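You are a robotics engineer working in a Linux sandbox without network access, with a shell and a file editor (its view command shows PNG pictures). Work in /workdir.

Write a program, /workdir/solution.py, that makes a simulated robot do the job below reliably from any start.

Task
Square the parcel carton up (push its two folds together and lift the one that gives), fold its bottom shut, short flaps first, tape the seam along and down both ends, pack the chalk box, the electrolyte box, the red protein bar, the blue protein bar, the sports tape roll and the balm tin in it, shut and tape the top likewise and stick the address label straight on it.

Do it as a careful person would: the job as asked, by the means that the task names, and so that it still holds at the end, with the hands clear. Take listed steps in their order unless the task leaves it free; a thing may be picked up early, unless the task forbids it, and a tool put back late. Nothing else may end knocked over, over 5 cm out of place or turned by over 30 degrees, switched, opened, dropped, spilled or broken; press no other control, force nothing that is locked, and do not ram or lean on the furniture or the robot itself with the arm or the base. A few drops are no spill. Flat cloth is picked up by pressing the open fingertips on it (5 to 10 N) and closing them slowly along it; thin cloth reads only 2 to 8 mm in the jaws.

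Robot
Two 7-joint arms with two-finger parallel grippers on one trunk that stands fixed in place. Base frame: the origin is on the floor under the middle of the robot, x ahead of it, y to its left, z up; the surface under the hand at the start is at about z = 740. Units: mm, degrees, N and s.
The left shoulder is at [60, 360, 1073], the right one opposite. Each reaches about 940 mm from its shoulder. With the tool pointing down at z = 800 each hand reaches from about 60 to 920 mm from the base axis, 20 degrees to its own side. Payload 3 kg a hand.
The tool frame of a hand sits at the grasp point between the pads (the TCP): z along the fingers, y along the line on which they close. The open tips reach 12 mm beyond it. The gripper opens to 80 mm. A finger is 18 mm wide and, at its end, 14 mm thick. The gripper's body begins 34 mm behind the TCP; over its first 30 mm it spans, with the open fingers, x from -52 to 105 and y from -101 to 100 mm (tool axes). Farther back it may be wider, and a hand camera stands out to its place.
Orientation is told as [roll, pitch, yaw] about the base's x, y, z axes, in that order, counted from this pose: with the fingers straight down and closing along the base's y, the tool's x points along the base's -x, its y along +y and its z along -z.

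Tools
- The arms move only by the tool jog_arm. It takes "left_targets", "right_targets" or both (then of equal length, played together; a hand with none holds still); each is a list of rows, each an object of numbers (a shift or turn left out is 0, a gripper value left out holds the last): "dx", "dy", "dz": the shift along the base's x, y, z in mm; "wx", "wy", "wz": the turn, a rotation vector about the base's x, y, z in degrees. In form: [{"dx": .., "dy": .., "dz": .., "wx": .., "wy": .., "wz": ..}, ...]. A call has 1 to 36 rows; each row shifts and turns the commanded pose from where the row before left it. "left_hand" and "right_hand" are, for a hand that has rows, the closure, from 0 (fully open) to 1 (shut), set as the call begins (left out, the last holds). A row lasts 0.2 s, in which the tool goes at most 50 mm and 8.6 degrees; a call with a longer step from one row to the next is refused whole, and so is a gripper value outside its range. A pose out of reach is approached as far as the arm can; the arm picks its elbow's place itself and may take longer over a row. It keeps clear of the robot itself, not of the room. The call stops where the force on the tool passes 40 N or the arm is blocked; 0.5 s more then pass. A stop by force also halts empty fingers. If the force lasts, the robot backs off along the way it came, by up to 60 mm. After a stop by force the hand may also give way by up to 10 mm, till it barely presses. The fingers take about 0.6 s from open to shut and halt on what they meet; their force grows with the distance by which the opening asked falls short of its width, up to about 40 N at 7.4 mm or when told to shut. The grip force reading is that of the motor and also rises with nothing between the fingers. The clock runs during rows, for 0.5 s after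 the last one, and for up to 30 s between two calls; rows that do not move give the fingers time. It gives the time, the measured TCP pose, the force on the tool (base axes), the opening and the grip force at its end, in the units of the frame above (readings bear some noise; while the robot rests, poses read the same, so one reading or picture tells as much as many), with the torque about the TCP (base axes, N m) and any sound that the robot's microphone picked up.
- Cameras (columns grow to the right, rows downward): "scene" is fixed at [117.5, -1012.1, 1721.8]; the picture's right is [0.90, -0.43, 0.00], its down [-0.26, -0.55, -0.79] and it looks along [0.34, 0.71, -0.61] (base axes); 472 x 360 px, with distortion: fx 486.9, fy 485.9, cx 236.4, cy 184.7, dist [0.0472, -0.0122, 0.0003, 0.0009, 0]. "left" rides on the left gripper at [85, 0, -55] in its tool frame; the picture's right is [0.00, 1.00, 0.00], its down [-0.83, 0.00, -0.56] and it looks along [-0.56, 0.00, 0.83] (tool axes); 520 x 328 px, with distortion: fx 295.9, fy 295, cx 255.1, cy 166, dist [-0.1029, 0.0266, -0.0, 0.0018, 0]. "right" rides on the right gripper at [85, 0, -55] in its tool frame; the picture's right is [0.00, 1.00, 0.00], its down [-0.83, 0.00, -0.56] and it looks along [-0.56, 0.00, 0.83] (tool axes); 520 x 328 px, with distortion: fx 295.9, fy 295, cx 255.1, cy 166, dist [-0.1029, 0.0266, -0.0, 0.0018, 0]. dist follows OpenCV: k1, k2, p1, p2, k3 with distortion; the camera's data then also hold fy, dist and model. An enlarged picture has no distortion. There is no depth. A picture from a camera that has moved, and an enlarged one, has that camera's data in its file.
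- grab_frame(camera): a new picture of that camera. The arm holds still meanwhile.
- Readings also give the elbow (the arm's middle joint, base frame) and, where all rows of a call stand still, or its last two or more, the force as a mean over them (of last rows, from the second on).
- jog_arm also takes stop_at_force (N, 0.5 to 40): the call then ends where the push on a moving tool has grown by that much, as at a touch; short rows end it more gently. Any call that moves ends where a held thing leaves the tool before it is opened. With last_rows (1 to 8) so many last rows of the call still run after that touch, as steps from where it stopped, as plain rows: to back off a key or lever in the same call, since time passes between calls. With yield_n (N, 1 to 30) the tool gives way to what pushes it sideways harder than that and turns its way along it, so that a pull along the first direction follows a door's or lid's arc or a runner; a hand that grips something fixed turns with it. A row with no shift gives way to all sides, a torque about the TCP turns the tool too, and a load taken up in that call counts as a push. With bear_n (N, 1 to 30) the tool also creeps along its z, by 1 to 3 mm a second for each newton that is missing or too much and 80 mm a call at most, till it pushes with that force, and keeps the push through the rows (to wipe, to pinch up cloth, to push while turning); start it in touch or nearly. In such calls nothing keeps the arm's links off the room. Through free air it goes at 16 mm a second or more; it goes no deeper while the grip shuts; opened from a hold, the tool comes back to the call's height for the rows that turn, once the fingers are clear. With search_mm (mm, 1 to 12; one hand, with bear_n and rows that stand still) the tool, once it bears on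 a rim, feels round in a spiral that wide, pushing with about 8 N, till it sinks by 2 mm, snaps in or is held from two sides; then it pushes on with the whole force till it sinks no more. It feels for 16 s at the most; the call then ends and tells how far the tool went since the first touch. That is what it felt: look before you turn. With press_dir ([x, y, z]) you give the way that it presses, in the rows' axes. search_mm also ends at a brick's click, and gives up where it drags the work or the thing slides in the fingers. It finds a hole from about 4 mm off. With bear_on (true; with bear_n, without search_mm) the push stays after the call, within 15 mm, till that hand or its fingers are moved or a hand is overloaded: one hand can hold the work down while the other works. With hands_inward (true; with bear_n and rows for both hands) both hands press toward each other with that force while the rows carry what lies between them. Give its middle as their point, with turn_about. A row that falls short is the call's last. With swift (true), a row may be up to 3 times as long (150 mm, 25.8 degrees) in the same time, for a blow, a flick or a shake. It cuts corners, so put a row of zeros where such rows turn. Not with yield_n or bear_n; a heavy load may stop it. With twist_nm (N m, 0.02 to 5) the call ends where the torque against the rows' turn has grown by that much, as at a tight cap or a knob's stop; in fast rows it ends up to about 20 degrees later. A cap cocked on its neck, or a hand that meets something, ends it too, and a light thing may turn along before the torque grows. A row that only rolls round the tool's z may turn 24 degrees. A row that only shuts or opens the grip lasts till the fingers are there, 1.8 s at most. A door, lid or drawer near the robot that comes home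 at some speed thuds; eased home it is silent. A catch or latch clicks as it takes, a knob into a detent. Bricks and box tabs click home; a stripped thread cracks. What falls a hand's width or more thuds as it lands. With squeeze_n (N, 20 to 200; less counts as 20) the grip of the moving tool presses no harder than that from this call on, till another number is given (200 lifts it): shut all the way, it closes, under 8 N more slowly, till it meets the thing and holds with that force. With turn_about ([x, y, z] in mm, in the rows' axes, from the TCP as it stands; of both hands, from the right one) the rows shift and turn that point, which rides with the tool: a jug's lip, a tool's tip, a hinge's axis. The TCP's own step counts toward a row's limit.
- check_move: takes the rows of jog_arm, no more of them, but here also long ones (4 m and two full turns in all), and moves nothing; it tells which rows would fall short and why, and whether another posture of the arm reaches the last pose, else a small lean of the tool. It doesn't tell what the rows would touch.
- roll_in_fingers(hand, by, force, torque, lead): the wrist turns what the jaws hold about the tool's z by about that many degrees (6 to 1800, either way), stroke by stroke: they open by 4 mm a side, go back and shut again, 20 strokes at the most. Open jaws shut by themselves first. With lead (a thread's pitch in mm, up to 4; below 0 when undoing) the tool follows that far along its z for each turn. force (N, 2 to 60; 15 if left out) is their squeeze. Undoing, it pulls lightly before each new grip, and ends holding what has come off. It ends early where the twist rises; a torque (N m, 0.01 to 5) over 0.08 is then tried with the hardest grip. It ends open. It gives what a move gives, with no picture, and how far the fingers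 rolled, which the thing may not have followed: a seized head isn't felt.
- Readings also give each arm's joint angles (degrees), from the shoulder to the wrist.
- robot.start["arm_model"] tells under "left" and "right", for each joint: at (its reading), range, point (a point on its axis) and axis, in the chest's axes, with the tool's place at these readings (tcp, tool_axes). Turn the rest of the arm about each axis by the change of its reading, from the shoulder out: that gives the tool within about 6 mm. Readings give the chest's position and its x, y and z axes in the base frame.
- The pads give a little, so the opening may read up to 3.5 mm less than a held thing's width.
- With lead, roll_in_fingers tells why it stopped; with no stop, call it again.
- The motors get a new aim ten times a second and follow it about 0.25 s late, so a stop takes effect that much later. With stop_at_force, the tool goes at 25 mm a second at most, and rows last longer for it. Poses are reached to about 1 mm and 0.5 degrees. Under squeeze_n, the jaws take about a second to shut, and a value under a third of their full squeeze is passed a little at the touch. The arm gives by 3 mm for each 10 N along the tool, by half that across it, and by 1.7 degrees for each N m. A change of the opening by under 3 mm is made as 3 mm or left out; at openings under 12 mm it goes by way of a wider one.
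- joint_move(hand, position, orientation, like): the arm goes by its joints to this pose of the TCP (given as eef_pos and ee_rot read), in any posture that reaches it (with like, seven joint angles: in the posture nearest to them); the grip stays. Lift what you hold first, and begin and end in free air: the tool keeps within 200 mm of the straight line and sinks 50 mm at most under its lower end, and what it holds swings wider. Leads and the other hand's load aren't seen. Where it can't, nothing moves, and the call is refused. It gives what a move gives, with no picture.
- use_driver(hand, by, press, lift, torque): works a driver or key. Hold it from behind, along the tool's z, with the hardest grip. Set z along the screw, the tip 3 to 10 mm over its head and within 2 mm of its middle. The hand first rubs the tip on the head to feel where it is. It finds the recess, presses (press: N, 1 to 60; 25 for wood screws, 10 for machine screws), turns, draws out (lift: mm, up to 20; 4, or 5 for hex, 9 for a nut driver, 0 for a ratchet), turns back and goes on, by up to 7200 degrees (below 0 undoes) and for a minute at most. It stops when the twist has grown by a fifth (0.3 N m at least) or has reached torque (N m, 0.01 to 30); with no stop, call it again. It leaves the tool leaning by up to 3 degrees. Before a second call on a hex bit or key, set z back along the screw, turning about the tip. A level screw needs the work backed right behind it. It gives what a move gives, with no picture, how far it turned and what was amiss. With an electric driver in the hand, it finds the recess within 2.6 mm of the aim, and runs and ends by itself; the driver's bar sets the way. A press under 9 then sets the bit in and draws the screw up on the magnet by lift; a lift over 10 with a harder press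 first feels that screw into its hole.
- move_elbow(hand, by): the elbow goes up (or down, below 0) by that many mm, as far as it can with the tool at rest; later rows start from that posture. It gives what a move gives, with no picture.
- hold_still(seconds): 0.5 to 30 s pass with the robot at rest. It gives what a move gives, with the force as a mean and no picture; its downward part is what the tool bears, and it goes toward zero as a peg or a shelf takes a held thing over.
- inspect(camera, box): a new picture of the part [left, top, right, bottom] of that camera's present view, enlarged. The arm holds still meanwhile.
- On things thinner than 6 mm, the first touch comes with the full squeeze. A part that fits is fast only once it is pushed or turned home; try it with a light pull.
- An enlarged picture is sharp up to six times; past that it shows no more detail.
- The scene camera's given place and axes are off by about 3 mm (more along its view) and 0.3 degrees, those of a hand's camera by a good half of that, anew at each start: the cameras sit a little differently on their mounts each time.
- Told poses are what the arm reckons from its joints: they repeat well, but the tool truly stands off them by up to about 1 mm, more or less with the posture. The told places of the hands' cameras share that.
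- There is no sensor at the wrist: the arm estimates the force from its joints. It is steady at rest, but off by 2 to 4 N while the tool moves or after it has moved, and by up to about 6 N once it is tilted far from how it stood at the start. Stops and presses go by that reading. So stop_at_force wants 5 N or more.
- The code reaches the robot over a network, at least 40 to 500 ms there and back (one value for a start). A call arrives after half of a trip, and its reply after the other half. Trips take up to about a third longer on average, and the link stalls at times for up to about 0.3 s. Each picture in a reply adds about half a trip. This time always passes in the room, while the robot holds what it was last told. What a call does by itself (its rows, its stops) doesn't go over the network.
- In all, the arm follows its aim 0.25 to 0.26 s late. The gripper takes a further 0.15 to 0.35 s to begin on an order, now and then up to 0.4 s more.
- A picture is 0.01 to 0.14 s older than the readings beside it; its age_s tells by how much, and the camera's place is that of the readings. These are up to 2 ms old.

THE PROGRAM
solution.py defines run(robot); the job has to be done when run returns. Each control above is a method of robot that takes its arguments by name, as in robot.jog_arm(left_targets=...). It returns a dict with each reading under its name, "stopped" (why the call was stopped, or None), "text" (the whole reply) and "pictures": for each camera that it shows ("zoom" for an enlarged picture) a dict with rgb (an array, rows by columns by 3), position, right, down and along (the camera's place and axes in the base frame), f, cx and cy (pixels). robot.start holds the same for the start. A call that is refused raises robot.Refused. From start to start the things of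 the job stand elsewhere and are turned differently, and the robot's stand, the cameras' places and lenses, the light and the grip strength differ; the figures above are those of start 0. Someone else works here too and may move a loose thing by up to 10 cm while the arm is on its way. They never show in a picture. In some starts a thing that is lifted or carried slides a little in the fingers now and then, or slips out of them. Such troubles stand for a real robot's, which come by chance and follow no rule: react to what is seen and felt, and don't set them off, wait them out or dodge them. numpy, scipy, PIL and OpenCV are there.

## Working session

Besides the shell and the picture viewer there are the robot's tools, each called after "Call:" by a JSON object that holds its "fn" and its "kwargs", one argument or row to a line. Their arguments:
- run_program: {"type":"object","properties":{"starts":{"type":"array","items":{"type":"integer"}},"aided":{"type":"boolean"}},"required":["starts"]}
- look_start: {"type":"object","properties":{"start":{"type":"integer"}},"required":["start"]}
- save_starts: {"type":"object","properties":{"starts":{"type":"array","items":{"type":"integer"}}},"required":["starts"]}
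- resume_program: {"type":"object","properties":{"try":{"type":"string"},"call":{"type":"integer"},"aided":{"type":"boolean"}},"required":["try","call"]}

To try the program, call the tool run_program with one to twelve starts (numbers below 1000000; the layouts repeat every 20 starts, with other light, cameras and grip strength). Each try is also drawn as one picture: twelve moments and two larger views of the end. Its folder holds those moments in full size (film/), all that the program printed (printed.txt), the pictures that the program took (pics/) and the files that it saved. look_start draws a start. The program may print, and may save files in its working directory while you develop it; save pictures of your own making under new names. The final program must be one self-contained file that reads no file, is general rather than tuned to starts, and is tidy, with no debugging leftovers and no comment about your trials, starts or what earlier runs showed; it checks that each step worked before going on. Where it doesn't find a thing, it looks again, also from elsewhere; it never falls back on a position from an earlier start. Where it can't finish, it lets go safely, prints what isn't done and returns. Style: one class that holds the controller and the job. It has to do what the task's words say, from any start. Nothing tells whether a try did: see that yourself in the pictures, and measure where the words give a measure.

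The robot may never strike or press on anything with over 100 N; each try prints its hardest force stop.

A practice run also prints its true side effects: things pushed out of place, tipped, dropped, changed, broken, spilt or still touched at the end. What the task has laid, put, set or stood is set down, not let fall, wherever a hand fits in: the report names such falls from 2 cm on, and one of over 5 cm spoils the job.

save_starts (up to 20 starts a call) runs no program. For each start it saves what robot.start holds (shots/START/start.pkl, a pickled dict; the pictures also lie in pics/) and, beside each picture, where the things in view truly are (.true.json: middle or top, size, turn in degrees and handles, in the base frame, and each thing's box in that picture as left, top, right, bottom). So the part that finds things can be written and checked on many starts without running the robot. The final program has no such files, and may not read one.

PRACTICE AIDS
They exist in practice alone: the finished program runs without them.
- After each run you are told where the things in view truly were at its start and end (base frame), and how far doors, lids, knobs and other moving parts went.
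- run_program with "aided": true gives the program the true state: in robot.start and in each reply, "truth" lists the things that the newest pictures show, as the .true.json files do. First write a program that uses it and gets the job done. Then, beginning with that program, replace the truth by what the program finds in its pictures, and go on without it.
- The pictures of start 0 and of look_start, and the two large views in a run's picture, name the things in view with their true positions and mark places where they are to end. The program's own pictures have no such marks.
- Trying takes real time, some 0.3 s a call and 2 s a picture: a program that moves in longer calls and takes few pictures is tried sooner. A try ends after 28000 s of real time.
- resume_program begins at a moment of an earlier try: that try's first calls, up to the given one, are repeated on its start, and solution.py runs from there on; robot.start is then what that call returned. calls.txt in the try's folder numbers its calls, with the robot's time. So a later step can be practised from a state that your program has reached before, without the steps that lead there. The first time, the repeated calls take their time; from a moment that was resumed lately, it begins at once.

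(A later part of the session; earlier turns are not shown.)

Call:
{"fn": "resume_program", "kwargs": {
  "try": "130_start295",
  "call": 239
}}

```text
start 295: the program ran to its end; ended at 750 s after 85 calls; force stops 0; side effects: none; picture: runs/133_start295/film.png
truly, at the start (base frame, mm): parcel carton middle [551.0, -26.0, 742.0], turned -58.0 degrees; chalk box middle [803.0, 108.0, 757.0], turned -80.0 degrees; parcel carton inside top [513.0, -50.0, 828.0], turned -58.0 degrees; electrolyte box middle [591.0, 251.0, 753.0], turned 12.0 degrees; red protein bar middle [687.0, 169.0, 749.0], turned -87.0 degrees; blue protein bar middle [665.0, 428.0, 749.0], turned -173.0 degrees; sports tape roll middle [441.0, 266.0, 752.0], turned 55.0 degrees; balm tin middle [491.0, 371.0, 751.0], turned 150.0 degrees; address label middle [546.0, -510.0, 815.0], turned -111.0 degrees; parcel carton back wall middle [641.0, -171.0, 752.0], turned to 178.0 degrees (shut 90.0, open 0.0); parcel carton left top flap middle [609.0, 51.0, 749.0], turned to 0.0 degrees (shut 90.0, open 0.0); parcel carton back top flap middle [721.0, -121.0, 752.0], turned to 0.0 degrees (shut 90.0, open 0.0); parcel carton back bottom flap middle [561.0, -220.0, 752.0], turned to 0.0 degrees (shut 90.0, open 0.0); parcel carton right bottom flap middle [583.0, -248.0, 745.0], turned to -0.0 degrees (shut 90.0, open 0.0); parcel carton front top flap middle [631.0, 23.0, 742.0], turned to 0.0 degrees (shut 90.0, open 0.0); parcel carton left wall middle [533.0, 4.0, 749.0], turned to 2.0 degrees (shut 90.0, open 0.0)
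truly, at the end (base frame, mm): parcel carton middle [449.0, -82.0, 876.0], turned -63.0 degrees; chalk box middle [803.0, 108.0, 757.0], turned -80.0 degrees; electrolyte box middle [591.0, 251.0, 753.0], turned 12.0 degrees; red protein bar middle [581.0, 357.0, 749.0], turned -88.0 degrees; blue protein bar middle [665.0, 428.0, 749.0], turned -173.0 degrees; balm tin middle [491.0, 371.0, 751.0], turned 150.0 degrees; address label middle [546.0, -510.0, 815.0], turned -111.0 degrees; red tape gun middle [653.0, -332.0, 769.0], turned 6.0 degrees; label feeder middle [570.0, -519.0, 777.0], turned -111.0 degrees; parcel carton right top flap middle [582.0, -151.0, 787.0], turned to 0.0 degrees (shut 90.0, open 0.0); parcel carton right bottom flap middle [562.0, -113.0, 925.0], turned to 87.6 degrees (shut 90.0, open 0.0); parcel carton front bottom flap middle [479.0, -67.0, 953.0], turned to 52.9 degrees (shut 90.0, open 0.0); parcel carton front top flap middle [450.0, -82.0, 783.0], turned to 1.4 degrees (shut 90.0, open 0.0); parcel carton back bottom flap middle [572.0, -19.0, 953.0], turned to 53.0 degrees (shut 90.0, open 0.0); parcel carton back wall middle [603.0, -3.0, 876.0], turned to 90.1 degrees (shut 90.0, open 0.0); parcel carton back top flap middle [602.0, -3.0, 783.0], turned to 1.4 degrees (shut 90.0, open 0.0)
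truly, parts that move: parcel carton back wall turns from 90 (shut) to 0 (open) degrees: 178 at the start, 46.1 to 178 on the way, 90.1 at the end; parcel carton left top flap turns from 90 (shut) to 0 (open) degrees: 0 at the start, 0 to 0 on the way, -0 at the end; parcel carton back top flap turns from 90 (shut) to 0 (open) degrees: 0 at the start, 0 to 1.4 on the way, 1.4 at the end; parcel carton back bottom flap turns from 90 (shut) to 0 (open) degrees: 0 at the start, -2.5 to 90.3 on the way, 53 at the end; parcel carton right bottom flap turns from 90 (shut) to 0 (open) degrees: -0 at the start, -0.9 to 120.2 on the way, 87.6 at the end; parcel carton front top flap turns from 90 (shut) to 0 (open) degrees: 0 at the start, 0 to 1.4 on the way, 1.4 at the end; parcel carton left wall turns from 90 (shut) to 0 (open) degrees: 2 at the start, 2 to 133.9 on the way, 89.9 at the end; parcel carton left bottom flap turns from 90 (shut) to 0 (open) degrees: 0 at the start, -0.7 to 120 on the way, 87.6 at the end
free_gun 574
flip_gun 626
lift 726
recovered [ 655. -331.    6.]
```

```bash
cd /workdir && cp keep/final_24b.py solution.py && cmp solution.py keep/final_24b.py && echo restored
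```

```text
restored
```

```bash
cd /workdir; cmp solution.py keep/final_24b.py && python3 -c "import solution; print('imports', callable(solution.run))"; grep -nE "^class |^import |^from " solution.py | tr '\n' ';'; echo; grep -ciE "truth|trace|pickle|\bopen\(|debug" solution.py; python3 - <<'E'
import glob
from PIL import Image, ImageDraw
T=[]
for s in [295,*range(307,318)]:
    im=Image.open(sorted(glob.glob(f'runs/131_start{s}/film/*.png'))[-1]).convert('RGB').crop((58,0,582,400)).resize((315,240),Image.LANCZOS); ImageDraw.Draw(im).text((3,2),str(s),fill=(255,255,0)); T.append(im)
M=Image.new('RGB',(1260,720))
for k,t in enumerate(T): M.paste(t,(k%4*315,k//4*240))
M.save('chk/m.png')
E
```

```text
imports True
6:from collections import namedtuple;7:from functools import partial;9:import cv2;10:import numpy as np;11:from scipy.optimize import minimize;12:from scipy.spatial import cKDTree;13:from scipy.spatial.transform import Rotation;29:class Trouble(Exception):;622:class Packer:;
0
```

View /workdir/chk/m.png

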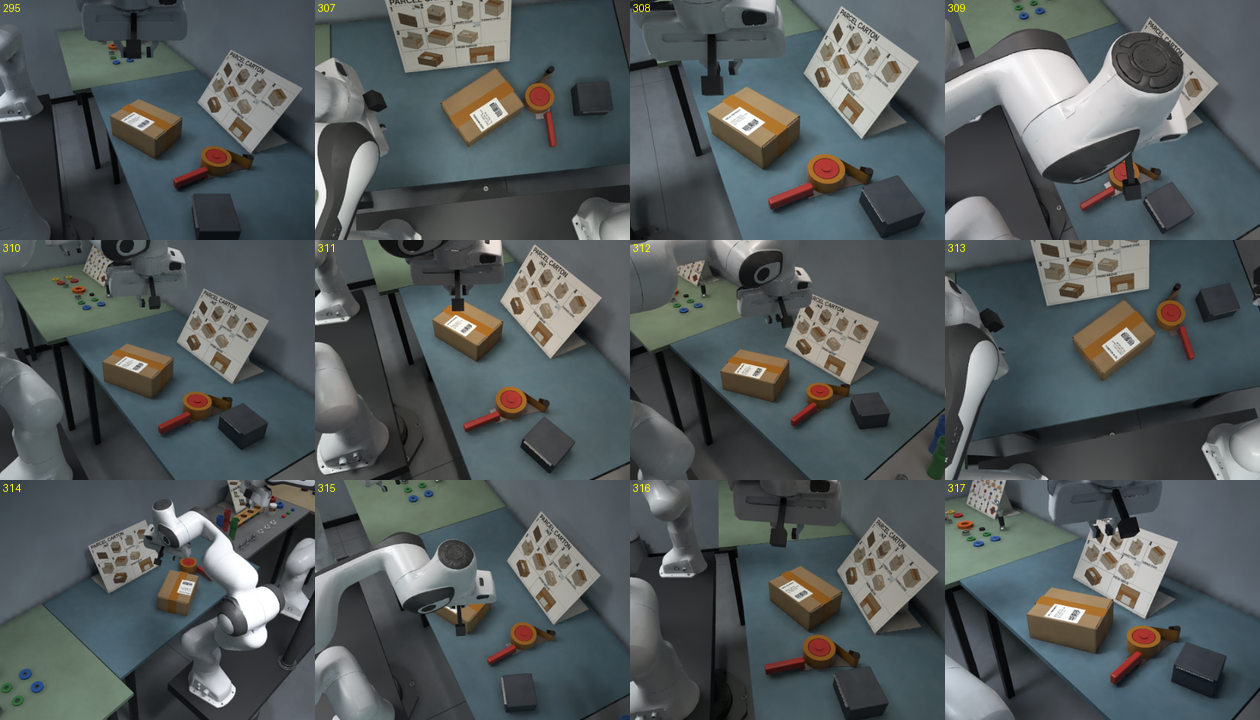

